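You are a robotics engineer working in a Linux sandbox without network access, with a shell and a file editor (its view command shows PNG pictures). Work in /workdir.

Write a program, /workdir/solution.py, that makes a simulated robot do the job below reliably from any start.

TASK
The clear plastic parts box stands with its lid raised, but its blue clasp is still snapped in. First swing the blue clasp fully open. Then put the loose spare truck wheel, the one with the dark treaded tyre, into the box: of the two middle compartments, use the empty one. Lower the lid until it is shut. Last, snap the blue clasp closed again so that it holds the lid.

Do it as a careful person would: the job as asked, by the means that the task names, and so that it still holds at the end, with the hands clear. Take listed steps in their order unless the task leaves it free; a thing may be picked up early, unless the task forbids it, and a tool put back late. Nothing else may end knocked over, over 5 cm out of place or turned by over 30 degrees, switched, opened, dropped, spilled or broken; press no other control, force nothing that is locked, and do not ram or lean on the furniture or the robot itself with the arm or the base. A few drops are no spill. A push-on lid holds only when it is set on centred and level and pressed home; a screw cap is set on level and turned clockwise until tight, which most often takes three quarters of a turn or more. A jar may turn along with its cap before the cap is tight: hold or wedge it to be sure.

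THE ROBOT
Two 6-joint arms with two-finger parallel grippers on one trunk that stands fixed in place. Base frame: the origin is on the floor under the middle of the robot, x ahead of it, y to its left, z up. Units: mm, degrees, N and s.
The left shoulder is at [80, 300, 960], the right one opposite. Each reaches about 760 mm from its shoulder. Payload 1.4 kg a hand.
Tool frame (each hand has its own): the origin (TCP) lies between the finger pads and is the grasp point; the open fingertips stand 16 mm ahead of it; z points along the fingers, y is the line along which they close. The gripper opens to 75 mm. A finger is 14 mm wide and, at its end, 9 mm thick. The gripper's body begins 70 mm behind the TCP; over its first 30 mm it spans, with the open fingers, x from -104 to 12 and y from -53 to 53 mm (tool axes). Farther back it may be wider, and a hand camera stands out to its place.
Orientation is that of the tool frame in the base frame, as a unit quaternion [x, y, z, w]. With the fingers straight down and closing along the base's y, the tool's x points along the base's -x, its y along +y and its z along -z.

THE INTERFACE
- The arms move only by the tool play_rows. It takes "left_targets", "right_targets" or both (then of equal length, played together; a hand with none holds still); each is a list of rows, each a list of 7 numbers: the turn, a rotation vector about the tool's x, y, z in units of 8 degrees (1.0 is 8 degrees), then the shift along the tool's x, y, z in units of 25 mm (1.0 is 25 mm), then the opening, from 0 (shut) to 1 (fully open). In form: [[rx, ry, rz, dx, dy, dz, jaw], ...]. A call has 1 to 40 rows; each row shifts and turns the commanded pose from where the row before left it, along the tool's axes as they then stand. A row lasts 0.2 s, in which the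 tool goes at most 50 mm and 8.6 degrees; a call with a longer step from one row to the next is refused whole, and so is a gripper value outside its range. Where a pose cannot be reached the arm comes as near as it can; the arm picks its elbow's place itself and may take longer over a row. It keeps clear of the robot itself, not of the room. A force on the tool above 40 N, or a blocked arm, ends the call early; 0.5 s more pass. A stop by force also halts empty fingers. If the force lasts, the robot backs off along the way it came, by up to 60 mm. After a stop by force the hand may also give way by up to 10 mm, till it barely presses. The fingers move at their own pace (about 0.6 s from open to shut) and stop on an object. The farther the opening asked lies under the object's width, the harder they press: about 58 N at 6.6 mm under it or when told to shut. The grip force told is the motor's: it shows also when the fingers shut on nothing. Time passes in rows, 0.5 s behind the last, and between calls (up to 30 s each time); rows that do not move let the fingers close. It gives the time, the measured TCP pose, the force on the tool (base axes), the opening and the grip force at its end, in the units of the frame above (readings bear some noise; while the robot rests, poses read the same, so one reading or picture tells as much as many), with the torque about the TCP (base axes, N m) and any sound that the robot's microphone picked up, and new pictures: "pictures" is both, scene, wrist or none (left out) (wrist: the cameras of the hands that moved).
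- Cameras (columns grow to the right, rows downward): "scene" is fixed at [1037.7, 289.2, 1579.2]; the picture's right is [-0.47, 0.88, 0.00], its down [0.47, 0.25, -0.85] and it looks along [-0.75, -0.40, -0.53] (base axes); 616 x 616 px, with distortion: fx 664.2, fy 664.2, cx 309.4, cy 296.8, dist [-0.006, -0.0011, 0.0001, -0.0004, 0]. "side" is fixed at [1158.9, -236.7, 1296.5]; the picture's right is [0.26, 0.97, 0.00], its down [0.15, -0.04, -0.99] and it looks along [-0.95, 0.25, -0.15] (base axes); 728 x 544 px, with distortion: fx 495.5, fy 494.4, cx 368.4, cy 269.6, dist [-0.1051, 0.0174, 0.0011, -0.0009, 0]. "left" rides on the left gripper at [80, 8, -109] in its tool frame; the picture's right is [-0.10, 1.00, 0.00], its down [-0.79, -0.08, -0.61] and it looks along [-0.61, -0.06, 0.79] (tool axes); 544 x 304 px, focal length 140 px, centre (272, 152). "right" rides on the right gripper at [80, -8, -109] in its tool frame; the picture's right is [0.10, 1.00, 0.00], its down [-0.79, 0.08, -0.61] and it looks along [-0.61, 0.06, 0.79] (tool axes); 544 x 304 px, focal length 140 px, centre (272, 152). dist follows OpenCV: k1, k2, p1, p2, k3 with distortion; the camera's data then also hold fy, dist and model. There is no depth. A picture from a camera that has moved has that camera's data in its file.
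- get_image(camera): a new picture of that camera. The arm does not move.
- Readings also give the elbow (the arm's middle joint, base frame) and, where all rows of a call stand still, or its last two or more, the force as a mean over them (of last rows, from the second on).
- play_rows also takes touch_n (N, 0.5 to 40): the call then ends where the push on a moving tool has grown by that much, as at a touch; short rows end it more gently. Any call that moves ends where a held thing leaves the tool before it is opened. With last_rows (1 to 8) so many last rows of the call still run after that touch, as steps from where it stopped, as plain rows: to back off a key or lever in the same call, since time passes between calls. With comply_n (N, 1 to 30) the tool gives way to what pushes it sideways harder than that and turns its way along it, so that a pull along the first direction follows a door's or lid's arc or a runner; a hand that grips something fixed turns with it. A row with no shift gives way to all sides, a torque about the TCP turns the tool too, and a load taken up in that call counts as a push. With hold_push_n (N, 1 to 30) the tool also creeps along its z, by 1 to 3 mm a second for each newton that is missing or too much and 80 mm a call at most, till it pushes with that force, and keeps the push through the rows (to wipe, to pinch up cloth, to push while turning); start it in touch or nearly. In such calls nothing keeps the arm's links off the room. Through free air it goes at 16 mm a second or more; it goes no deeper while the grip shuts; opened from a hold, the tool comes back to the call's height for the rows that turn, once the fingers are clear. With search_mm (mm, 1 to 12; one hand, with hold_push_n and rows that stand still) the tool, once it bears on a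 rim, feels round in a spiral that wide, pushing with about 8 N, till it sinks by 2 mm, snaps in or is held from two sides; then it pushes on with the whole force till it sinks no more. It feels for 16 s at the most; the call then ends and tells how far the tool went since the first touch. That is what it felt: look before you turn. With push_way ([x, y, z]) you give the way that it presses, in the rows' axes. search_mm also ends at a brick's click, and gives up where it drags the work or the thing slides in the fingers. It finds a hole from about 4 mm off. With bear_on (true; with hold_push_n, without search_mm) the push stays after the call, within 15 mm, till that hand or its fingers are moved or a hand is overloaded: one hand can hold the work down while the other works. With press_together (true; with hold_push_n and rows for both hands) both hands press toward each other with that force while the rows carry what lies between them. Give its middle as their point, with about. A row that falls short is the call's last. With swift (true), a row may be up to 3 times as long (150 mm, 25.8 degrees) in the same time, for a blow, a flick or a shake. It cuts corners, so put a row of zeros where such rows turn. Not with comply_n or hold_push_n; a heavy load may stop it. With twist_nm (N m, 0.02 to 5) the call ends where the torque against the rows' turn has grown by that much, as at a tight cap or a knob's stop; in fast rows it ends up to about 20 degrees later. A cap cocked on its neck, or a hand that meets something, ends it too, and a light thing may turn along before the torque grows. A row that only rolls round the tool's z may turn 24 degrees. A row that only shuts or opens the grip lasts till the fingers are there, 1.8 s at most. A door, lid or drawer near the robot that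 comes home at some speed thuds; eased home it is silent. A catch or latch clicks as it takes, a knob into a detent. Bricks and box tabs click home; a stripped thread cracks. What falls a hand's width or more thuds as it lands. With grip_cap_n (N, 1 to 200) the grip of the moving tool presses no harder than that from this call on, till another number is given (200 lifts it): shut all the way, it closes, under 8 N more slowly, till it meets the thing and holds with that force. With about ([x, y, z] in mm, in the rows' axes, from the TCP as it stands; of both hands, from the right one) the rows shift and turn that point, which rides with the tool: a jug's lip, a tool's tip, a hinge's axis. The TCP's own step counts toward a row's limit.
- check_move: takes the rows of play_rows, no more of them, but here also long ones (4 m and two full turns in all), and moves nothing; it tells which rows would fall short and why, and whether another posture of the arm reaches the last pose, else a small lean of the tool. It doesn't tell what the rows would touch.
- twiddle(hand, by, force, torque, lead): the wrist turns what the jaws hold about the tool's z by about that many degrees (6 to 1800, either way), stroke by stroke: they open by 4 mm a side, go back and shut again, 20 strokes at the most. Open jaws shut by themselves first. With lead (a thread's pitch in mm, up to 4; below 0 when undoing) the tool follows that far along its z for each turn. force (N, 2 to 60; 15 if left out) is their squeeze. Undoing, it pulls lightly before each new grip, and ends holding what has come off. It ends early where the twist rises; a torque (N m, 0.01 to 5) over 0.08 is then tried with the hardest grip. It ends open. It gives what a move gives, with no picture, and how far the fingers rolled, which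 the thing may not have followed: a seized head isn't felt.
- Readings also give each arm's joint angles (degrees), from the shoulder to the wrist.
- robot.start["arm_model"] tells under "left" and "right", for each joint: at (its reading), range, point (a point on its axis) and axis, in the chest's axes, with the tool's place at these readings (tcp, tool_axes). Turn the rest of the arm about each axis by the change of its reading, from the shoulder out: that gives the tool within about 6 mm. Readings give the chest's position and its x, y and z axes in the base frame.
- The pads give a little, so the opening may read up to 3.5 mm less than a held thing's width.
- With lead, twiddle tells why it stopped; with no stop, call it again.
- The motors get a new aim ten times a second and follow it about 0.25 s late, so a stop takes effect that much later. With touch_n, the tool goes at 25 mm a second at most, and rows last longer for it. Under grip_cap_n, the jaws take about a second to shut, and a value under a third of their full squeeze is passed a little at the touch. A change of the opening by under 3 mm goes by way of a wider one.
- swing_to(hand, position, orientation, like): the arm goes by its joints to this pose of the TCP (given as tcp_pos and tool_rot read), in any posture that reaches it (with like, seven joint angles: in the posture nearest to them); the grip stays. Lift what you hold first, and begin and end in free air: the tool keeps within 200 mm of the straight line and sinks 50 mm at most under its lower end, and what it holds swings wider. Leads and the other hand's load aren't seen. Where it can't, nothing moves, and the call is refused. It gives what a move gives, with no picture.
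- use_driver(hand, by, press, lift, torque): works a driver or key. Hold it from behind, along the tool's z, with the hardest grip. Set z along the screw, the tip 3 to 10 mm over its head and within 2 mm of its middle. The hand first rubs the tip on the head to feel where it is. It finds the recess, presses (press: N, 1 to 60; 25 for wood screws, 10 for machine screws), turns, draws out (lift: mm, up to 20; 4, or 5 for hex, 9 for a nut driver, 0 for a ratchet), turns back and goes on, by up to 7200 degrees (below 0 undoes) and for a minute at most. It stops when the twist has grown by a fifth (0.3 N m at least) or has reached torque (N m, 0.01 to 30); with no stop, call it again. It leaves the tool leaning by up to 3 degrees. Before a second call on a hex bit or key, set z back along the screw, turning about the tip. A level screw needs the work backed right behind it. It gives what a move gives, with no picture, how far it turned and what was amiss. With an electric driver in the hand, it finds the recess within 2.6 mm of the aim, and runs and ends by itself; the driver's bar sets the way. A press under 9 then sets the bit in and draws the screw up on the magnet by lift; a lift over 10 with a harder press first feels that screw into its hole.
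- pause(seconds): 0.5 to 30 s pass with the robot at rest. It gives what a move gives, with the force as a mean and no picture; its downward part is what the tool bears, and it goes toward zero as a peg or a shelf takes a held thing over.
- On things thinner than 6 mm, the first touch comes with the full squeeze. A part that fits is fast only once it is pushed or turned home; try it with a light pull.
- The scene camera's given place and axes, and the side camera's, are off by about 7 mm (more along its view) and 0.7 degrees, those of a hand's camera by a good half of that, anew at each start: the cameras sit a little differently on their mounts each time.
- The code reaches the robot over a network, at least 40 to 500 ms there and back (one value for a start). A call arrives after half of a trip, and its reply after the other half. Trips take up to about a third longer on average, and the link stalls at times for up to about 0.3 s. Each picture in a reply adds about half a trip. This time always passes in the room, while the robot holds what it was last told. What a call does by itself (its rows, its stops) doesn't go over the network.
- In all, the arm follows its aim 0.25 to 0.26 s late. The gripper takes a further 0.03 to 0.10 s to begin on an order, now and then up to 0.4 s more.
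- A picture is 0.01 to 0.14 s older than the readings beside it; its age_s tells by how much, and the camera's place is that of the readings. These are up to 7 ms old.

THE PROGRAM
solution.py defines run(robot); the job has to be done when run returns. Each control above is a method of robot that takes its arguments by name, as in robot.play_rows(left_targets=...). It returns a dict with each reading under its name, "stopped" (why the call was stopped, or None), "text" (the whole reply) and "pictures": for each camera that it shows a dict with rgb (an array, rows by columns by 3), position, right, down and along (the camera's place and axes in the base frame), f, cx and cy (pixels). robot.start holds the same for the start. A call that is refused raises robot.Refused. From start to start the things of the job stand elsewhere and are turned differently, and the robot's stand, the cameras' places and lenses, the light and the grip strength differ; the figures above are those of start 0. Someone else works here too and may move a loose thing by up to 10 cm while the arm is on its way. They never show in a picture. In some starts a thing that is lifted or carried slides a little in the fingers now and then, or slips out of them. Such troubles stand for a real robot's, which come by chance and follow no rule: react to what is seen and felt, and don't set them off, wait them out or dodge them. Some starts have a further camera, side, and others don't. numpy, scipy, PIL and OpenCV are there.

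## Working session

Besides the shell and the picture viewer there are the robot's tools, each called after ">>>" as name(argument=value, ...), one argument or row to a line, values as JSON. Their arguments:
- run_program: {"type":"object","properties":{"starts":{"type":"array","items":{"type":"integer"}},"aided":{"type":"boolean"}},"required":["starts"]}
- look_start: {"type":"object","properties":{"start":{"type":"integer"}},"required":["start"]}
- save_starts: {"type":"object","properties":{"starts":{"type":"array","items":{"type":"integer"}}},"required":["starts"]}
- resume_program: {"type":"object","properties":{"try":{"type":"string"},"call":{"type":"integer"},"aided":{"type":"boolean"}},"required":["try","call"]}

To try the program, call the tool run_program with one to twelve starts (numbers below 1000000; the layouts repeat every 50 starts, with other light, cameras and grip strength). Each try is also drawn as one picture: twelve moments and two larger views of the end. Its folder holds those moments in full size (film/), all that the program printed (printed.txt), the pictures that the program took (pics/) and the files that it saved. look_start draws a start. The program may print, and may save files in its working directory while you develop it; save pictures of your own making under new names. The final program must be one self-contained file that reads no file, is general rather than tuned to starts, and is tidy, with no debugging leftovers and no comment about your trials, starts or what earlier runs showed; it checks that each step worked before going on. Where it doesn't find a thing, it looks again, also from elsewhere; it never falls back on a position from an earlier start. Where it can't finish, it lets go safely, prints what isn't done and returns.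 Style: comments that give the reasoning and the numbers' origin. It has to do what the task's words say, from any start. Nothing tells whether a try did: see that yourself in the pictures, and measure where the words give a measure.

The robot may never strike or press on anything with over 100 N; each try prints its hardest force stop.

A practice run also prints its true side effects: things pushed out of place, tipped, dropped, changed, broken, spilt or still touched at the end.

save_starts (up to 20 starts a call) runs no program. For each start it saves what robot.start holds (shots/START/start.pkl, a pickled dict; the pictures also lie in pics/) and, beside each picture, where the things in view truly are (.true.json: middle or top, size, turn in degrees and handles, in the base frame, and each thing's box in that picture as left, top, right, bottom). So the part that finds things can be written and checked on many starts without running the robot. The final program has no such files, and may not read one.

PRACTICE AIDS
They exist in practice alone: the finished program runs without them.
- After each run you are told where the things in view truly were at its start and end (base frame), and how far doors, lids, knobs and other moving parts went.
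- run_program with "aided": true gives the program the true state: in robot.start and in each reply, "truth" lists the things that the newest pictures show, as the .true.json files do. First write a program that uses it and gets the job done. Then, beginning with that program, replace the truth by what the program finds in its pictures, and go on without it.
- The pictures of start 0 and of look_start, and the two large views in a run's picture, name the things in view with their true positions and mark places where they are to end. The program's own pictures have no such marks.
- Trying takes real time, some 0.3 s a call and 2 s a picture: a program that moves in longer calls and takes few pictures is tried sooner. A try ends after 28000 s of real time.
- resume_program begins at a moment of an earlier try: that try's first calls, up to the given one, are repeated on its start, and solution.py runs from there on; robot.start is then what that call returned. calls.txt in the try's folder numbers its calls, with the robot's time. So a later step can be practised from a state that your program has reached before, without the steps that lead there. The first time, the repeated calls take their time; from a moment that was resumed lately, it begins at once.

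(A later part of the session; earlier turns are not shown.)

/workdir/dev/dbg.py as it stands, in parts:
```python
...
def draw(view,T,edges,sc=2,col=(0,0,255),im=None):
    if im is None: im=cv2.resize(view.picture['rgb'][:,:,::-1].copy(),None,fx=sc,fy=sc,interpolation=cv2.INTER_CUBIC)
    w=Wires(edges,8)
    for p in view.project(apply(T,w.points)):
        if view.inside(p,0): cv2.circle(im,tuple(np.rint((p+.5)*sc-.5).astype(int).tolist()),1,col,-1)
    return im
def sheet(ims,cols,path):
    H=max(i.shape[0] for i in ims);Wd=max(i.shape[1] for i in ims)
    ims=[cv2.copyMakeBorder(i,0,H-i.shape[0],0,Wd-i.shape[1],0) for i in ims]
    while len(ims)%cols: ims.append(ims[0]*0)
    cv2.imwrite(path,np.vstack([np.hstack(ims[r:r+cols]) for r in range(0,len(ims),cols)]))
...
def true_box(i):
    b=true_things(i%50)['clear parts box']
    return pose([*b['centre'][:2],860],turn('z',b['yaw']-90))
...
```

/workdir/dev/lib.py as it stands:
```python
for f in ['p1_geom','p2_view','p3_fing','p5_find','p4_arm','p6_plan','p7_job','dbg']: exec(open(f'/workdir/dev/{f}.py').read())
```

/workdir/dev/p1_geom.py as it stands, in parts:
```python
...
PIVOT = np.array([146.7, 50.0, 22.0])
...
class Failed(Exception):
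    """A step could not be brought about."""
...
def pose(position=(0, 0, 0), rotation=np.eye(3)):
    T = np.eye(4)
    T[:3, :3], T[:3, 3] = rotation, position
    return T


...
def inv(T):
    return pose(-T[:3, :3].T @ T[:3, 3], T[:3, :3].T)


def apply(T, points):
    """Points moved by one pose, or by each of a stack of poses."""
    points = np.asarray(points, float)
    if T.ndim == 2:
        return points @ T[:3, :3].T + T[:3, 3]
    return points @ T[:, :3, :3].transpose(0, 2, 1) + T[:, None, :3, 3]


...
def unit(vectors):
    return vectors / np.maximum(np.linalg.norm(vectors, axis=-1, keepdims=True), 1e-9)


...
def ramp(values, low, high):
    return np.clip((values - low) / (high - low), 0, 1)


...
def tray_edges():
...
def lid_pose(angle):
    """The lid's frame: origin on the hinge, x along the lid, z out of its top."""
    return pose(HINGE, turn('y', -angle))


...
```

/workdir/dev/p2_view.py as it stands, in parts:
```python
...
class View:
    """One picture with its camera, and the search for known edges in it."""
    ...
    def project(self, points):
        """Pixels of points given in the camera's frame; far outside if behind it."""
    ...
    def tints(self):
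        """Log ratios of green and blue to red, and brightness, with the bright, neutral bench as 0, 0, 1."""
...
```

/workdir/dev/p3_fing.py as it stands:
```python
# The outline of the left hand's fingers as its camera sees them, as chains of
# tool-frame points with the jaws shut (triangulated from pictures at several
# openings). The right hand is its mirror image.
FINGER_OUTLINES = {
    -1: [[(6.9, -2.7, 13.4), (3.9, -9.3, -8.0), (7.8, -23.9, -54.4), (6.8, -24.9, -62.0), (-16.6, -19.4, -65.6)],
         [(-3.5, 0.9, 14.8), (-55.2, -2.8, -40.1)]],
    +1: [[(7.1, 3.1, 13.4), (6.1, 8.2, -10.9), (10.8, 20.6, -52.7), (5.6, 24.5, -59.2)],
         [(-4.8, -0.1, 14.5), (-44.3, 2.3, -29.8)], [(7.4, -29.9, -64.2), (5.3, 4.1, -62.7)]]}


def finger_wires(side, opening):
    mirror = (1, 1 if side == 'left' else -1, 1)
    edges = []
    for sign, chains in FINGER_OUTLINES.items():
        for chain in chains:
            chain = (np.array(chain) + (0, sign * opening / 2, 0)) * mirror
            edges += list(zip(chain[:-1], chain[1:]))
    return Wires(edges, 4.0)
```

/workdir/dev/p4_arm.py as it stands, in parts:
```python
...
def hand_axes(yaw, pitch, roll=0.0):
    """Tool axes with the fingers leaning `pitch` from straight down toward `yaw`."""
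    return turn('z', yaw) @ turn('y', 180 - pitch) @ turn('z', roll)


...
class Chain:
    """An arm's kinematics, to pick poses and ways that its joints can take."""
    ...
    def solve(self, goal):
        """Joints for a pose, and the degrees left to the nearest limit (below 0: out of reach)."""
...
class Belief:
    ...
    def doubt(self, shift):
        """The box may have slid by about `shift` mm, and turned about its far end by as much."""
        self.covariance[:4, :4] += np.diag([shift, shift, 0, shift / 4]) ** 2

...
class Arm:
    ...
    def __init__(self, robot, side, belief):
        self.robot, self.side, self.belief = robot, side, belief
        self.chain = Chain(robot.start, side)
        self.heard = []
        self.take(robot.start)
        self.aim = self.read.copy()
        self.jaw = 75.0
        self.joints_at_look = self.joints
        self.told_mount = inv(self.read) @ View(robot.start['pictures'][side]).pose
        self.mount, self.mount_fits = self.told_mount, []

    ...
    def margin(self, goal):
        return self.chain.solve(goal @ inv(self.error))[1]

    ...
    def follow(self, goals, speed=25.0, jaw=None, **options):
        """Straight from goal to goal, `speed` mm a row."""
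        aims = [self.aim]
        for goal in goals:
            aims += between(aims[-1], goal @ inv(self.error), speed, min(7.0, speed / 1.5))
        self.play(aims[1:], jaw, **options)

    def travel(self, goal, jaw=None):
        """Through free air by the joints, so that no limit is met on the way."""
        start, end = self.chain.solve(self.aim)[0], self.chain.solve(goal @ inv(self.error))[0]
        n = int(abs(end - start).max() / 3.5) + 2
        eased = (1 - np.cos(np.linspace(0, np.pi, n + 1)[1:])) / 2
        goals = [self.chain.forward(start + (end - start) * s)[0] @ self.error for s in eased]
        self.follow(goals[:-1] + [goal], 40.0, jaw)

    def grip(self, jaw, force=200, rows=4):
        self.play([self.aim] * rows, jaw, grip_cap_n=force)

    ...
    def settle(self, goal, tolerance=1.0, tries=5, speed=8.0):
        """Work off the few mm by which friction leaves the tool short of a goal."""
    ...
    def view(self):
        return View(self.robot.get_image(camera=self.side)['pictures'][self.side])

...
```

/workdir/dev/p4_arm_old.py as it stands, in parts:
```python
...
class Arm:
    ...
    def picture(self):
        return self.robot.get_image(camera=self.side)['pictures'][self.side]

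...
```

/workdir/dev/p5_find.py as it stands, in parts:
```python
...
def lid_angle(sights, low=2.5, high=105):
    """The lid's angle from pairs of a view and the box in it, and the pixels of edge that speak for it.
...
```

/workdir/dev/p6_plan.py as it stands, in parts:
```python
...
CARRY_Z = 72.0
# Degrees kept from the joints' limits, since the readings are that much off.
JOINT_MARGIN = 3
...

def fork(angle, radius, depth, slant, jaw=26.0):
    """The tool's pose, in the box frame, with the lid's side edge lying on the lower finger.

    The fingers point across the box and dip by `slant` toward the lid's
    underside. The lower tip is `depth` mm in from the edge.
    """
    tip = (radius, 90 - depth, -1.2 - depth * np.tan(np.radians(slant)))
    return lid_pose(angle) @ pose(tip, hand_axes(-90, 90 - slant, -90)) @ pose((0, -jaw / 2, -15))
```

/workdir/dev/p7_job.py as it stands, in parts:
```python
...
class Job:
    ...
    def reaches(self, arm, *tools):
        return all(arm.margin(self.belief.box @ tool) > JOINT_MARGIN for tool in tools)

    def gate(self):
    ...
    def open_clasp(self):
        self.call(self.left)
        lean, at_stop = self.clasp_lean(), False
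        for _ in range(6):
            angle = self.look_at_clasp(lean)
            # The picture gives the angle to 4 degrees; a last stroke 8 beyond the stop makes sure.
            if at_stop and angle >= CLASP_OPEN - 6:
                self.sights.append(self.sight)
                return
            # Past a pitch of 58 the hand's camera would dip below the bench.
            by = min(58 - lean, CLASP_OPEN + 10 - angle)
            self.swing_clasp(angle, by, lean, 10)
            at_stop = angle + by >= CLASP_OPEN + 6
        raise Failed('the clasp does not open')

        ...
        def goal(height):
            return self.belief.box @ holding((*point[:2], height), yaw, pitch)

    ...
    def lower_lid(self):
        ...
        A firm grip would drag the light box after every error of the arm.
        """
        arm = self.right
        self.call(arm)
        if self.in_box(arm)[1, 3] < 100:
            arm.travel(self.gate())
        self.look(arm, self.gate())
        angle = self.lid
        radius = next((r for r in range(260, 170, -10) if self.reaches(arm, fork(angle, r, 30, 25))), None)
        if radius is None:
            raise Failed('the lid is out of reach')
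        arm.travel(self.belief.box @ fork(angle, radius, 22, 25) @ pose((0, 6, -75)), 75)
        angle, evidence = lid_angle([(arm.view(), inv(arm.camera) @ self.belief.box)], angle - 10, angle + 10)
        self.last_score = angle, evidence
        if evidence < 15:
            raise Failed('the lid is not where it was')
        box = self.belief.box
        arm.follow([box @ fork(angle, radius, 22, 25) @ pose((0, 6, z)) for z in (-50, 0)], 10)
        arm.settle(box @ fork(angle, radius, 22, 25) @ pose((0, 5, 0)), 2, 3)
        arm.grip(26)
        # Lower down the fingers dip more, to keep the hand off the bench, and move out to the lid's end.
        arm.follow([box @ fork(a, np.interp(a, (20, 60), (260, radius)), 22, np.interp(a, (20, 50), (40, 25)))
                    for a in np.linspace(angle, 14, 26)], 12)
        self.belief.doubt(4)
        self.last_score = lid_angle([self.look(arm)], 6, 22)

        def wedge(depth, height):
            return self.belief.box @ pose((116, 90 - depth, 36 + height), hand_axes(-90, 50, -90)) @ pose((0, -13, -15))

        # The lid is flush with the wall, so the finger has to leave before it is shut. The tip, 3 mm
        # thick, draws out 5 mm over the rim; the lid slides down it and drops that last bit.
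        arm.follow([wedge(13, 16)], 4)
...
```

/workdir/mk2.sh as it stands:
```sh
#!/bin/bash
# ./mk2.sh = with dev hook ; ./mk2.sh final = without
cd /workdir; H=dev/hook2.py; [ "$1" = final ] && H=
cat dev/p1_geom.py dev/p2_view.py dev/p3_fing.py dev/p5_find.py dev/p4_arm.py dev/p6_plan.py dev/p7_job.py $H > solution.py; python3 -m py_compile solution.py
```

```bash
cd /workdir; cat > tmp/m3.py <<'E'
exec(open('dev/lib.py').read())
sel=[46,24,16,35,40,36,0,21,1,2,7,15,5,29,42]
S={i:pickle.load(open(f'shots/{i}/start.pkl','rb')) for i in sel};C={i:Chain(S[i],'right') for i in sel};Bs={i:true_box(i) for i in sel}
def fk(angle,radius,depth,slant,yaw,jaw=28):
    tip=(radius,90-depth,-1.2-depth*np.tan(np.radians(slant)))
    return lid_pose(angle)@pose(tip,hand_axes(yaw,90-slant,-90))@pose((0,-jaw/2,-15))
print(sel)
for sl in (-10,0,10):
  for yaw in (-90,-105,-120):
    for r in (200,250):
        m=[min(C[i].solve(Bs[i]@fk(a,r,22,sl,yaw)@pose((0,0,z)))[1] for a,z in ((85,-75),(85,12),(70,0),(55,0))) for i in sel]
        print(sl,yaw,r,np.round(m).astype(int))
for i in (46,24,29):
    for a,sl,z in ((85,0,-75),(85,0,0),(60,10,0),(40,25,0),(14,40,0)): print(i,a,C[i].solve(Bs[i]@fk(a,230,22,sl,-100)@pose((0,0,z)))[0].round())
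    print('gate',C[i].solve(Bs[i]@pose((0,190,170),hand_axes(-95,40)))[0].round())
E
python3 tmp/m3.py
```

```text
[46, 24, 16, 35, 40, 36, 0, 21, 1, 2, 7, 15, 5, 29, 42]
-10 -90 200 [28 18 27 27 33 33 19 18 34 35 30 25 37 35 37]
-10 -90 250 [29 24 31 31 40 40 25 25 44 45 36 32 46 45 46]
-10 -105 200 [36 29 36 36 46 46 30 29 49 55 41 37 62 54 63]
-10 -105 250 [37 37 42 42 49 51 38 37 56 62 49 46 59 50 59]
-10 -120 200 [46 42 48 48 51 52 44 43 55 57 55 53 53 45 53]
-10 -120 250 [33 37 37 38 38 39 39 38 43 44 44 43 43 42 43]
0 -90 200 [16 21 22 23 28 30 24 23 42 46 35 28 48 43 48]
0 -90 250 [16 22 22 23 28 30 26 23 42 53 40 36 57 52 57]
0 -105 200 [25 30 30 31 35 37 34 32 48 58 46 41 71 64 71]
0 -105 250 [25 31 30 31 35 37 35 32 48 58 49 50 71 62 70]
0 -120 200 [29 37 36 37 38 39 40 38 47 50 48 49 52 54 52]
0 -120 250 [13 25 22 23 21 24 28 27 33 37 36 37 38 41 38]
10 -90 200 [ 5  9 10 11 16 18 13 11 28 38 28 31 51 47 52]
10 -90 250 [ 5 10 10 11 16 18 13 11 28 38 28 32 52 56 53]
10 -105 200 [17 20 20 21 24 26 23 21 35 44 35 39 56 64 57]
10 -105 250 [17 21 21 21 25 26 23 22 35 44 35 39 57 64 57]
10 -120 200 [ 2 21 16 17 15 19 26 23 34 41 38 41 46 51 46]
10 -120 250 [-27   7  -4  -1 -22 -17  13   9  14  25  24  29  24  37  25]
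46 85 [-38.   2.  97.  18.  23. -29.]
46 85 [-27.   8.  95.   6.  33. -21.]
46 60 [-16.  -9. 116.   5.  40. -45.]
46 40 [ -4. -14. 123.  15.  49. -69.]
46 14 [ 14. -11. 137.   7.  75. -85.]
gate [-16. -12. 109.  52.  64. -36.]
24 85 [-32. -17. 114.  14.  29. -24.]
24 85 [-19.  -9. 112.   2.  41. -17.]
24 60 [ -2. -24. 127.   3.  53. -39.]
24 40 [ 14. -25. 132.  11.  65. -58.]
24 14 [ 35. -15. 141.   6.  90. -71.]
gate [  1. -27. 119.  50.  74. -21.]
29 85 [ 22. -11. 113.  -2.  81.  -7.]
29 85 [ 24.   5. 100.  -6.  83.  -6.]
29 60 [ 40.   7. 103.  -6.  94. -28.]
29 40 [ 49.  15.  96.   4.  96. -43.]
29 14 [ 57.  32.  85.  16. 107. -56.]
gate [ 46.   8.  91.  43. 102.  15.]
```

```bash
cd /workdir; python3 - <<'E'
s=open('dev/p6_plan.py').read()
a=s.index('def fork(')
s=s[:a]+'''def fork(angle, depth=None):
    """The tool's pose, in the box frame, with the lid's side edge lying on the lower finger.

    At the top the fingers lie flat along the lid, which the wrist reaches best,
    and their tips are 24 mm in from the edge. Lower down they dip toward the
    box by up to 40 degrees, to keep the hand off the bench, and are 17 mm in.
    """
    slant = np.interp(angle, (18, 50, 80), (40, 15, 0))
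    yaw = np.interp(angle, (35, 75), (-90, -105))
    depth = np.interp(angle, (18, 50), (17, 24))
    tip = (255, 90 - depth, -1.2 - depth * np.tan(np.radians(slant)))
    return lid_pose(angle) @ pose(tip, hand_axes(yaw, 90 - slant, -90)) @ pose((0, -FORK_JAW / 2, -15))


'''.replace('angle, depth=None','angle')
s=s.replace('''# Degrees kept''','''# Wide enough for the lid to lie loose between the fingers when they dip most.
FORK_JAW = 28.0
# Degrees kept''')
open('dev/p6_plan.py','w').write(s)
s=open('dev/p7_job.py').read()
s=s.replace('''        return all(arm.margin(self.belief.box @ tool) > JOINT_MARGIN for tool in tools)
''','''        """Whether the arm reaches poses given in the box frame, with 12 mm of stretch to spare."""
        goals = [self.belief.box @ tool for tool in tools]
        return all(arm.margin(pose(12 * unit((goal[:3, 3] - arm.chain.base) * (1, 1, 0))) @ goal) > JOINT_MARGIN for goal in goals)
''')
a=s.index('        radius = next(');b=s.index('        self.belief.doubt(4)')
s=s[:a]+'''        # The lid lies in the middle between the open fingers when they are 12 mm over.
        arm.travel(self.belief.box @ fork(angle) @ pose((0, 12, -80)), 75)
        angle, evidence = lid_angle([(arm.view(), inv(arm.camera) @ self.belief.box)], angle - 10, angle + 10)
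        if evidence < 15:
            raise Failed('the lid is not where it was')
        astride = self.belief.box @ fork(angle) @ pose((0, 12, 0))
        arm.follow([astride @ pose((0, 0, -50)), astride], 10)
        arm.settle(astride, 2, 3)
        arm.grip(FORK_JAW)
        arm.follow([self.belief.box @ fork(a) for a in np.linspace(angle - 3, 14, 26)], 12)
'''+s[b:]
s=s.replace("@ pose((0, -13, -15))","@ pose((0, -FORK_JAW / 2, -15))").replace("pose((116, 90","pose((111, 90")
s=s.replace("58 - lean","56 - lean").replace("Past a pitch of 58","Past a pitch of 56")
open('dev/p7_job.py','w').write(s)
E
python3 tmp/sim.py $(seq 0 24) > tmp/o1 2>&1 & python3 tmp/sim.py $(seq 25 49) > tmp/o2 2>&1; wait; cat tmp/o1 tmp/o2 | grep -v lean | sort | awk '$3<8 || $6<12'; cat tmp/o1 tmp/o2 | grep lean | grep -E "', '|\] [a-z]+ [a-z]|p45"
```

```text
lower_lidr margin 19 (24) clear 0 (0)
lower_lidr margin 19 (46) clear 0 (25)
open_clasp.swing_claspl margin 18 (9) clear -1 (23)
open_clasp.swing_claspl margin 22 (35) clear -1 (35)
snap_clasp.push_claspl margin 34 (15) clear 0 (0)
snap_clasp.push_claspl margin 41 (31) clear 0 (25)
snap_clasp.swing_claspl margin 14 (9) clear 0 (0)
snap_clasp.swing_claspl margin 18 (35) clear 0 (25)
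stow_wheel.pick_wheell margin 26 (25) clear 7 (49)
stow_wheel.pick_wheell margin 39 (14) clear 7 (17)
stow_wheel.pick_wheelr margin 23 (11) clear 5 (9)
stow_wheel.pick_wheelr margin 26 (25) clear 5 (27)
stow_wheel.set_wheel_downl margin 14 (44) clear 7 (31)
stow_wheel.set_wheel_downl margin 21 (14) clear 5 (5)
stow_wheel.set_wheel_downr margin 28 (11) clear 6 (21)
stow_wheel.set_wheel_downr margin 30 (25) clear 6 (27)
0 [ 480. -141.] lean 20 ['r p45 y-57 [ 5.  39.4 30. ]']  5
1 [580. -95.] lean 20 ['l p40 y-145 [200.  -55.   15.5]', 'r p45 y-131 [-7.5 39.4 30. ]']  8
2 [580. -33.] lean 20 ['l p45 y-128 [-5.  39.4 30. ]']  3
3 [580. -80.] lean 20 ['l p45 y-143 [200.  -55.   15.5]', 'r p45 y-130 [-7.5 39.4 30. ]']  9
6 [ 480. -115.] lean 20 ['l p45 y-126 [-5.  39.4 30. ]']  8
7 [530. -81.] lean 20 ['l p45 y-135 [-7.5 39.4 30. ]']  7
8 [576. -50.] lean 20 ['l p45 y-130 [-7.5 39.4 30. ]']  5
9 [ 580. -150.] lean 20 ['l p50 y-151 [200.  -55.   15.5]', 'r p35 y-122 [-5.  39.4 24. ]']  10
10 [ 530. -121.] lean 20 ['l p45 y-153 [-10.   41.9  36. ]']  7
11 [ 530. -159.] lean 20 ['l p40 y-154 [200.  -55.   15.5]', 'r p25 y-122 [-2.5 39.4 24. ]']  13
17 [580. -52.] lean 20 ['l p50 y-140 [200.  -55.   15.5]', 'l p45 y-130 [-7.5 39.4 30. ]']  10
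22 [580. -56.] lean 20 ['l p45 y-145 [-7.5 41.9 36. ]']  4
25 [ 530. -173.] lean 20 ['l p25 y-156 [200.  -55.   15.5]', 'r p25 y-124 [-2.5 39.4 24. ]']  8
26 [ 530. -163.] lean 20 ['r p45 y-122 [-5.  39.4 30. ]']  5
27 [ 530. -135.] lean 20 ['l p40 y-152 [200.  -55.   15.5]', 'r p30 y-134 [-5.  39.4 21. ]']  10
28 [ 480. -147.] lean 20 ['r p45 y-58 [ 5.  39.4 30. ]']  5
30 [530. -97.] lean 20 ['l p45 y-136 [-7.5 39.4 33. ]']  7
32 [580. -72.] lean 20 ['l p45 y-146 [-7.5 41.9 36. ]']  5
33 [580. -47.] lean 20 ['l p45 y-130 [-5.  39.4 30. ]']  6
34 [583. -50.] lean 20 ['l p45 y-145 [-7.5 41.9 36. ]']  4
35 [ 530. -189.] lean 20 ['r p45 y-126 [-5.  39.4 30. ]']  6
36 [ 580. -169.] lean 23 ['l p25 y-152 [200.  -55.   15.5]', 'r p35 y-124 [-5.  39.4 24. ]']  10
37 [530. -88.] lean 20 ['l p45 y-136 [-7.5 39.4 33. ]']  8
38 [530. -84.] lean 20 ['l p45 y-135 [-7.5 39.4 30. ]']  7
40 [ 580. -183.] lean 26 ['l p30 y-154 [200.  -55.   15.5]', 'r p30 y-126 [-5.  39.4 21. ]']  11
43 [530. -93.] lean 20 ['l p45 y-136 [-7.5 39.4 33. ]']  6
48 [ 580. -121.] lean 20 ['l p30 y-148 [200.  -55.   15.5]', 'r p40 y-119 [-5.  39.4 27. ]']  9
49 [580. -37.] lean 20 ['l p50 y-139 [200.  -55.   15.5]', 'l p45 y-129 [-5.  39.4 30. ]']  8
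```

```bash
cd /workdir; ./mk2.sh
```

```text
(no output)
```

>>> run_program(
  starts=[14,25],
  aided=true,
)

```text
start 14: the program ran to its end; ended at 34 s after 8 calls; force stops 0; side effects: none; picture: runs/012_start14/film.png
truly, at the start (base frame, mm): parts box clasp middle [407.0, 148.0, 891.0], turned to 0.0 degrees (shut 0.0, open 70.0); spare truck wheel middle [493.0, 411.0, 874.0], turned -126.0 degrees; middle right compartment top [492.0, 21.0, 863.0], turned -148.0 degrees; parts box lid middle [600.0, -67.0, 1042.0], turned to 85.0 degrees (shut 0.0, open 105.0); washer middle [444.0, 136.0, 865.0], turned -147.0 degrees; nut middle [529.0, 174.0, 868.0], turned -147.0 degrees; nut middle [518.0, 149.0, 868.0], turned -122.0 degrees; washer middle [441.0, 102.0, 865.0], turned -147.0 degrees; nut middle [508.0, 123.0, 868.0], turned -97.0 degrees; washer middle [439.0, 67.0, 865.0], turned -147.0 degrees; ball bearing middle [576.0, 86.0, 867.0], turned -147.0 degrees; clear parts box middle [530.0, 45.0, 878.0], turned -148.0 degrees; ball bearing middle [562.0, 53.0, 867.0], turned -147.0 degrees; blue spare wheel hub middle [616.0, -37.0, 873.0], turned -127.0 degrees; white USB test lamp middle [747.0, 276.0, 864.0], turned 105.0 degrees; sponge middle [745.0, -350.0, 876.0]
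truly, at the end (base frame, mm): parts box clasp middle [407.0, 148.0, 891.0], turned to 0.0 degrees (shut 0.0, open 70.0); spare truck wheel middle [493.0, 411.0, 874.0], turned -126.0 degrees; middle right compartment top [492.0, 21.0, 863.0], turned -148.0 degrees; parts box lid middle [600.0, -67.0, 1042.0], turned to 85.0 degrees (shut 0.0, open 105.0); washer middle [444.0, 136.0, 865.0], turned -147.0 degrees; washer middle [441.0, 102.0, 865.0], turned -147.0 degrees; washer middle [439.0, 67.0, 865.0], turned -147.0 degrees; nut middle [508.0, 123.0, 868.0], turned -97.0 degrees; nut middle [518.0, 149.0, 868.0], turned -122.0 degrees; nut middle [529.0, 174.0, 868.0], turned -147.0 degrees; clear parts box middle [530.0, 45.0, 878.0], turned -148.0 degrees; ball bearing middle [576.0, 86.0, 867.0], turned -147.0 degrees; ball bearing middle [562.0, 53.0, 867.0], turned -147.0 degrees; grey spare wheel hub middle [621.0, 13.0, 873.0], turned -147.0 degrees; blue spare wheel hub middle [616.0, -37.0, 873.0], turned -127.0 degrees; white USB test lamp middle [747.0, 276.0, 864.0], turned 105.0 degrees
truly, parts that move: parts box clasp turns from 0 (shut) to 70 (open) degrees: 0 at the start, 0 to 0 on the way, 0 at the end; parts box lid turns from 0 (shut) to 105 (open) degrees: 85 at the start, 85 to 85 on the way, 85 at the end
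CRASH n.py", line 1123, in g
    try: r=f(*a,**k)
           ~^^^^^^^^
  File "solution.py", line 828, in open_clasp
    angle = self.look_at_clasp(lean)
  File "solution.py", line 794, in look_at_clasp
    raise Failed('the clasp is not to be made out')
<run_path>.Failed: the clasp is not to be made out

start 25: the program ran to its end; ended at 270 s after 141 calls; force stops 0; side effects: none; picture: runs/012_start25/film.png
truly, at the start (base frame, mm): parts box clasp middle [407.0, -70.0, 891.0], turned to 0.0 degrees (shut 0.0, open 70.0); spare truck wheel middle [567.0, 162.0, 874.0], turned 122.0 degrees; middle right compartment top [492.0, -197.0, 863.0], turned -148.0 degrees; parts box lid middle [600.0, -285.0, 1042.0], turned to 85.0 degrees (shut 0.0, open 105.0); washer middle [439.0, -151.0, 865.0], turned -147.0 degrees; washer middle [441.0, -116.0, 865.0], turned -147.0 degrees; washer middle [444.0, -82.0, 865.0], turned -147.0 degrees; clear parts box middle [530.0, -173.0, 878.0], turned -148.0 degrees; nut middle [508.0, -95.0, 868.0], turned -97.0 degrees; ball bearing middle [562.0, -165.0, 867.0], turned -147.0 degrees; nut middle [518.0, -69.0, 868.0], turned -122.0 degrees; blue spare wheel hub middle [616.0, -255.0, 873.0], turned -127.0 degrees; ball bearing middle [576.0, -132.0, 867.0], turned -147.0 degrees; grey spare wheel hub middle [621.0, -205.0, 873.0], turned -147.0 degrees; nut middle [529.0, -44.0, 868.0], turned -147.0 degrees; failed grey print with shifted layers middle [706.0, 581.0, 867.0], turned 164.0 degrees
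truly, at the end (base frame, mm): parts box clasp middle [406.0, -70.0, 879.0], turned to 70.0 degrees (shut 0.0, open 70.0); spare truck wheel middle [486.0, -200.0, 878.0], turned 80.0 degrees; middle right compartment top [494.0, -201.0, 863.0], turned -148.0 degrees; parts box lid middle [531.0, -175.0, 898.0], turned to -0.0 degrees (shut 0.0, open 105.0); washer middle [445.0, -86.0, 865.0], turned -146.0 degrees; washer middle [443.0, -120.0, 865.0], turned -146.0 degrees; washer middle [441.0, -154.0, 865.0], turned -146.0 degrees; nut middle [509.0, -98.0, 868.0], turned -96.0 degrees; nut middle [519.0, -73.0, 868.0], turned -121.0 degrees; nut middle [529.0, -48.0, 868.0], turned -146.0 degrees; clear parts box middle [532.0, -177.0, 878.0], turned -148.0 degrees; ball bearing middle [578.0, -135.0, 867.0], turned -146.0 degrees; ball bearing middle [563.0, -168.0, 867.0], turned -146.0 degrees; grey spare wheel hub middle [623.0, -208.0, 873.0], turned -146.0 degrees; blue spare wheel hub middle [619.0, -258.0, 873.0], turned -126.0 degrees; white USB test lamp middle [747.0, 58.0, 864.0], turned 105.0 degrees
truly, parts that move: parts box clasp turns from 0 (shut) to 70 (open) degrees: 0 at the start, 0 to 70 on the way, 70 at the end; parts box lid turns from 0 (shut) to 105 (open) degrees: 85 at the start, -0 to 85 on the way, -0 at the end
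CRASH ~~~~^^^^^^^^^^^^^^^^^^^^^^^^^^^^^^^^^^^^^^^^^^^^^^^^^^^^^^^^^^^
  File "solution.py", line 1123, in g
    try: r=f(*a,**k)
           ~^^^^^^^^
  File "solution.py", line 759, in look
    raise Failed(f'the {arm.side} hand does not see the box')
<run_path>.Failed: the left hand does not see the box
```

```bash
cd /workdir; for r in 012_start14 012_start25; do grep -v '^  File\|^    \|Traceback' runs/$r/dbg.txt | cut -c1-200; done; wc -l solution.py dev/p*.py
```

```text
6 search_box (.) -> (. 0.817) 
6 search_box (.) -> (. 0.786) 
8 look (L .) -> (. .) 578 0.71 n3.2 [26.5 15.4  0.7] at [160.7  61.9 111.3] | c 0.0 l 85.0 box [530.0, 45.0] -148.0 w [ 330.  -162.6   14. ]
8 clasp_angle (. .) -> (0 0.714) 
8 open_clasp RAISED Failed('the clasp is not to be made out')
<run_path>.Failed: the clasp is not to be made out

6 search_box (.) -> (. 0.866) 
6 search_box (.) -> (. 0.395) 
8 look (L .) -> (. .) 495 0.67 n0.7 [ 4.   1.7 -4.5] at [180.4  50.8 101.1] | c 0.0 l 85.0 box [530.0, -173.0] -148.0 w [ 264.5 -208.9   14. ]
8 clasp_angle (. .) -> (0 0.987) 
16 grip (L 0 15 6) -> None w 21.5
18 grip (L 42) -> None w 41.5
20 swing_clasp (0 36 20 10) -> None 
22 look (L .) -> (. .) 461 0.63 n0.5 [-0.9  0.3  0.1] at [185.5  49.8 104.5] | c 36.2 l 84.9 box [530.0, -173.0] -148.0 w [ 264.5 -208.9   14. ]
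22 clasp_angle (. .) -> (36 0.992) 
27 grip (L 0 8 6) -> None w 21.8
29 grip (L 42) -> None w 41.8
31 swing_clasp (36 36 20 10) -> None 
33 look (L .) -> (. .) 486 0.66 n0.7 [-0.3  0.7  0. ] at [185.2  50.3 104.8] | c 70.0 l 84.8 box [531.0, -173.0] -148.0 w [ 265.  -208.1   14. ]
33 clasp_angle (. .) -> (66 0.993) 
38 grip (L 0 8 6) -> None w 21.8
40 grip (L 42) -> None w 41.6
42 swing_clasp (66 14 20 10) -> None 
44 look (L .) -> (. .) 500 0.68 n0.4 [-0.5 -0.1  0.4] at [184.5  49.9 105.1] | c 70.0 l 84.8 box [531.0, -173.0] -148.0 w [ 265.  -208.1   14. ]
44 clasp_angle (. .) -> (66 0.993) 
44 open_clasp () -> None 
44 lid_angle (((. .) (. .)) 50) -> (85 201) 
47 find_wheel () -> [ 279.9 -187.8    0. ] 
47 plan_carry ([ 279.9 -187.8    0. ]) -> (L 20 -139 -157 [200.  -55.   15.5]) 
49 look (L .) -> (. .) 478 0.64 n0.9 [-1.5  0.4  0.6] at [189.2  28.9 113.4] | c 70.0 l 84.8 box [531.0, -173.0] -148.0 w [ 265.  -208.1   14. ]
52 wheel_near (L . [ 279.9 -187.8    0. ] 120) -> [ 268.9 -207.8    0. ] 0.97 | c 70.0 l 84.8 box [531.0, -173.0] -148.0 w [ 265.  -208.1   14. ]
54 wheel_near (L . [ 268.9 -207.8    0. ] 120) -> [ 268.9 -207.8    0. ] 0.95 | c 70.0 l 84.8 box [531.0, -173.0] -148.0 w [ 265.  -208.1   14. ]
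62 grip (L 0 35 6) -> None w 60.0
63 pick_wheel (L [ 279.9 -187.8    0. ] -139 20) -> None 
69 grip (L 67) -> None w 66.6
71 set_wheel_down (L -157 20 [200.  -55.   15.5]) -> None 
72 wheel_near (L . [200.  -55.   15.5] 120) -> [195. -56.   0.] 0.97 | c 70.0 l 84.8 box [531.0, -173.0] -148.0 w [192.3 -56.5  14. ]
72 plan_carry ([195. -56.   0.]) -> (R 25 -99.4 -124 [-2.5 39.4 24. ]) 
75 look (R .) -> (. .) 516 0.59 n3.0 [ 7.3  1.9 12.6] at [ -2.1 195.2 186.6] | c 70.0 l 84.8 box [531.0, -173.0] -148.0 w [192.3 -56.5  14. ]
78 wheel_near (R . [195. -56.   0.] 120) -> [176. -63.   0.] 0.86 | c 70.0 l 84.8 box [531.0, -173.0] -148.0 w [192.3 -56.5  14. ]
80 wheel_near (R . [176. -63.   0.] 120) -> [177. -64.   0.] 0.77 | c 70.0 l 84.8 box [531.0, -173.0] -148.0 w [192.3 -56.5  14. ]
87 grip (R 0 35 6) -> None w 60.2
88 pick_wheel (R [195. -56.   0.] -99.4 25) -> None 
90 look (R) -> (. .) 1091 0.79 n4.2 [-6.1 -6.9 -6.1] at [ 8.5 40.6 71.9] | c 70.0 l 84.4 box [533.0, -176.0] -148.0 w [14.6 49.8 66. ]
98 grip (R 67) -> None w 67.1
100 set_wheel_down (R -124 25 [-2.5 39.4 24. ]) -> None 
101 look (R) -> (. .) 1160 0.79 n0.8 [0.3 0.2 0. ] at [-1.6 42.  90. ] | c 70.0 l 84.3 box [533.0, -176.0] -148.0 w [ 4.9 51.2 18. ]
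101 wheel_near (R . [-2.5 39.4 24. ] 120) -> [ 5.5 52.4  3.5] 0.71 | c 70.0 l 84.3 box [533.0, -176.0] -148.0 w [ 4.9 51.2 18. ]
101 stow_wheel () -> None 
104 look (R .) -> (. .) 515 0.60 n3.7 [4.8 4.1 4.2] at [ -4.6 188.1 175.5] | c 70.0 l 84.3 box [533.0, -176.0] -148.0 w [ 4.9 51.2 18. ]
106 lid_angle (((. .)) 75 95) -> (85 69.3) 
109 grip (R 28) -> None w 27.3
112 look (R) -> (. .) 693 0.86 n3.9 [10.4  1.2  6.6] at [111.8  78.8 111.9] | c 70.0 l 14.5 box [533.0, -176.0] -148.0 w [ 4.9 51.2 18. ]
112 lid_angle (((. .)) 6 22) -> (15 149) 
116 look (R) -> (. .) 739 0.87 n2.2 [ 0.1 -0.4  0.4] at [111.4  79.8  70.1] | c 70.0 l 5.6 box [534.0, -176.0] -148.0 w [ 5.4 52.  18. ]
   !call 126 {'heard': 'thud'}
135 look (R .) -> (. .) 805 0.63 n5.6 [ -2.7  -3.  -14. ] at [ 74.3 118.3  97.1] | c 70.0 l -0.0 box [532.0, -177.0] -148.0 w [ 4.9 51.2 18. ]
135 lid_angle (((. .)) 2.5 30) -> (24.5 38.4) 
135 lower_lid () -> None 
139 look (L .) -> (. .) 456 0.62 n1.9 [ 5.5 -2.3 -3.1] at [180.1  46.  103.8] | c 70.0 l -0.0 box [532.0, -177.0] -148.0 w [ 4.9 51.2 18. ]
139 clasp_angle (. .) -> (64 0.983) 
141 look RAISED Failed('the left hand does not see the box')
141 snap_clasp RAISED Failed('the left hand does not see the box')
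<run_path>.Failed: the left hand does not see the box

  1142 solution.py
   139 dev/p1_geom.py
   166 dev/p2_view.py
    20 dev/p3_fing.py
   208 dev/p4_arm.py
   161 dev/p4_arm_old.py
   100 dev/p5_find.py
    58 dev/p6_plan.py
   396 dev/p7_job.py
  2390 total
```

```bash
cd /workdir; cat > dev/show.py <<'E'
# show.py out scale cols run:call ...   pictures of logged calls with the believed box drawn
import sys
exec(open('/workdir/dev/lib.py').read())
out,sc,cols=sys.argv[1],float(sys.argv[2]),int(sys.argv[3]);ims=[];C={}
for a in sys.argv[4:]:
    run,ns=a.split(':')
    LOG=C.setdefault(run,pickle.load(open(glob.glob(f'/workdir/runs/{run}/log.pkl')[0],'rb')))
    for n in ns.split(','):
        r=[r for r in LOG if r.get('n')==int(n)][0];v=View(next(iter(r['pictures'].values())))
        if 'belief' in r: im=draw(v,inv(r['belief'][1])@r['belief'][0],tray_edges(),sc)
        else: im=cv2.resize(v.picture['rgb'][:,:,::-1].copy(),None,fx=sc,fy=sc,interpolation=cv2.INTER_CUBIC)
        cv2.putText(im,f'{run} {n}',(4,14),0,.5,(0,0,255));ims.append(im)
sheet(ims,cols,out)
E
python3 dev/show.py tmp/a.png 1.25 2 012_start14:8 012_start25:52,78,80,90,101,135,141
```

```text
(no output)
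```

View /workdir/tmp/a.png

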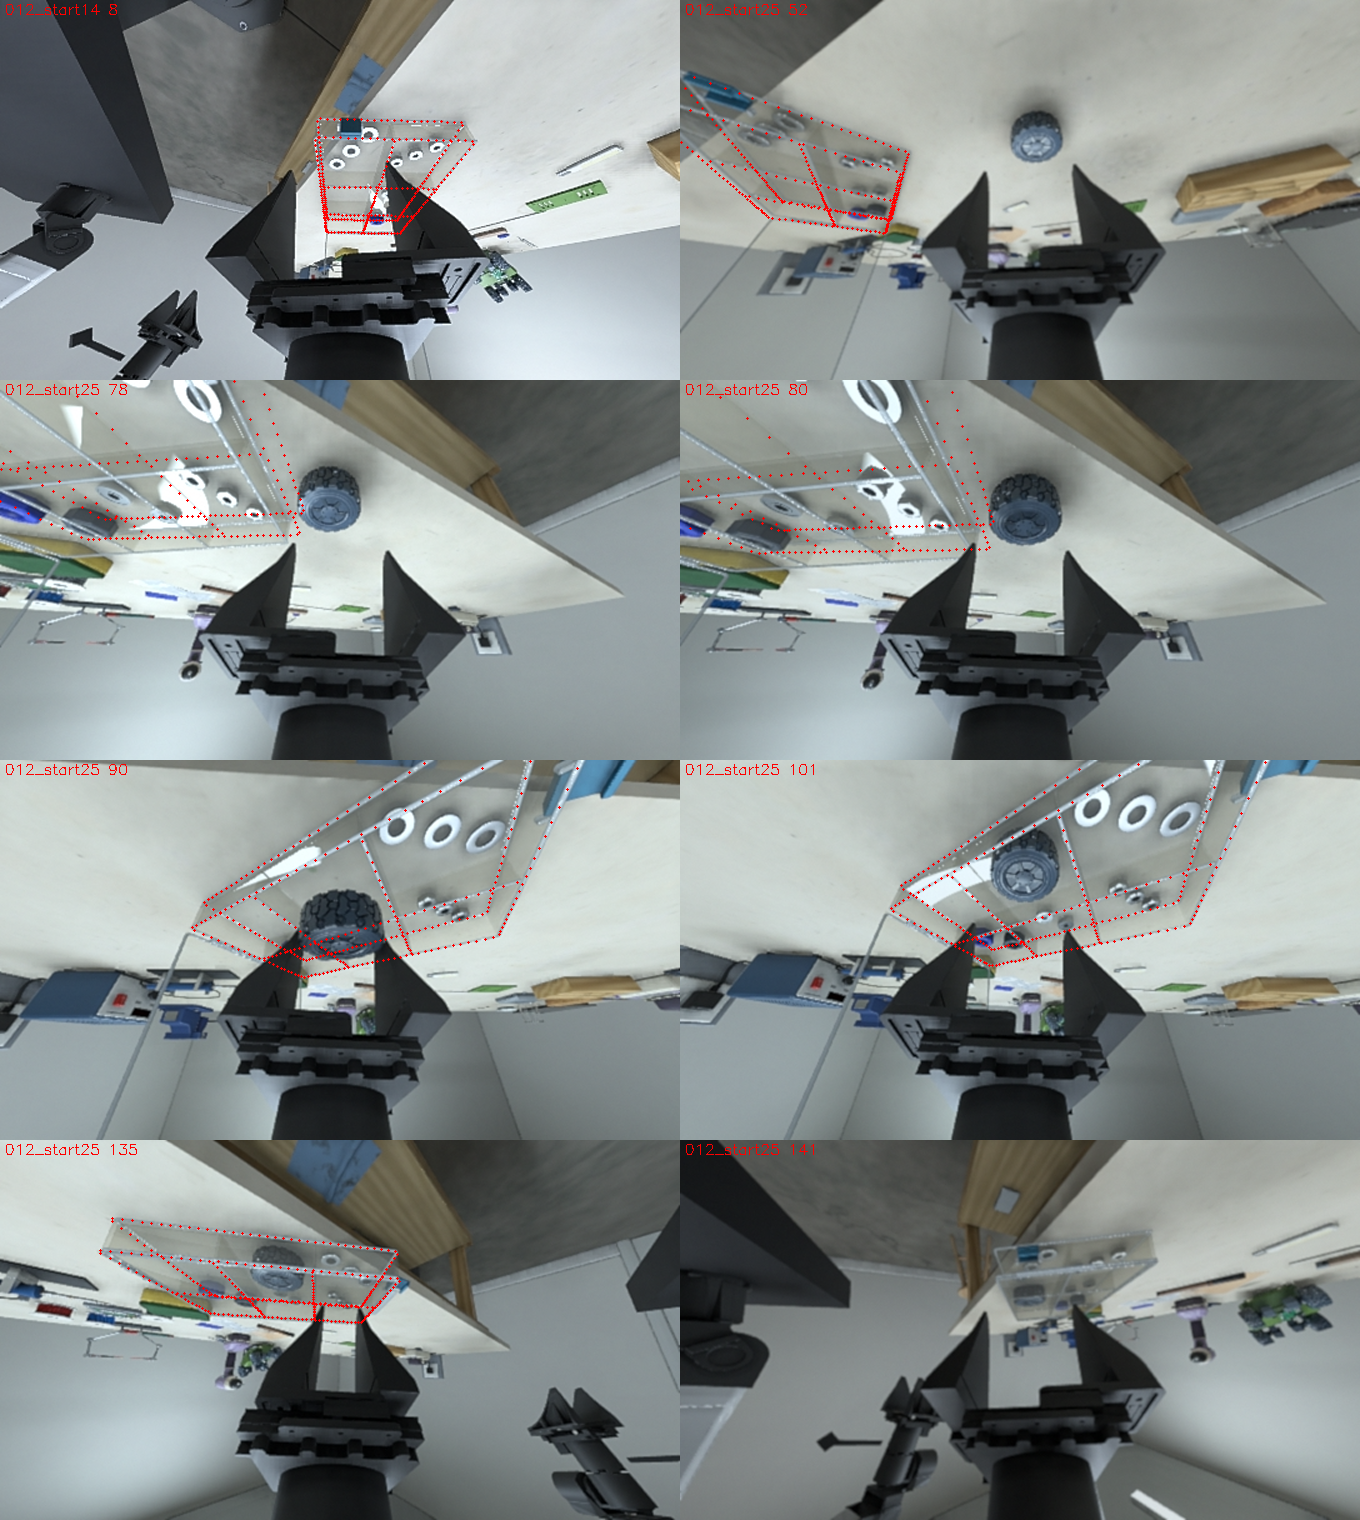

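```bash
cd /workdir; cat > tmp/h4.py <<'E'
exec(open('dev/lib.py').read())
CL=pickle.load(open('tmp/clasps.pkl','rb'))[:18]
for run,ns in (('012_start14',{8:0}),('012_start25',{8:0,22:36.2,33:70,139:70})):
    for r in pickle.load(open(f'runs/{run}/log.pkl','rb')):
        if r['n'] in ns: CL.append((r['pictures']['left'],inv(r['belief'][1])@r['belief'][0],ns[r['n']]))
pickle.dump(CL,open('tmp/clasps.pkl','wb'))
ims=[]
for p,T,a in CL[18:]+CL[1:3]:
    v=View(p);c=np.rint(v.project(apply(T,PIVOT+(10,0,8)))).astype(int);g,b,y=v.tints();sl=np.s_[c[1]-25:c[1]+25,c[0]-25:c[0]+25]
    f=lambda m:cv2.resize(np.uint8(np.dstack([m[sl]]*3)*255),(180,180),interpolation=0)
    ims.append(np.vstack([cv2.resize(p['rgb'][sl][:,:,::-1],(180,180),interpolation=0),f(ramp(b,-.3,.7)),f(ramp(g,-.3,.7))]))
sheet(ims,7,'tmp/a.png')
E
python3 tmp/h4.py
```

```text
(no output)
```

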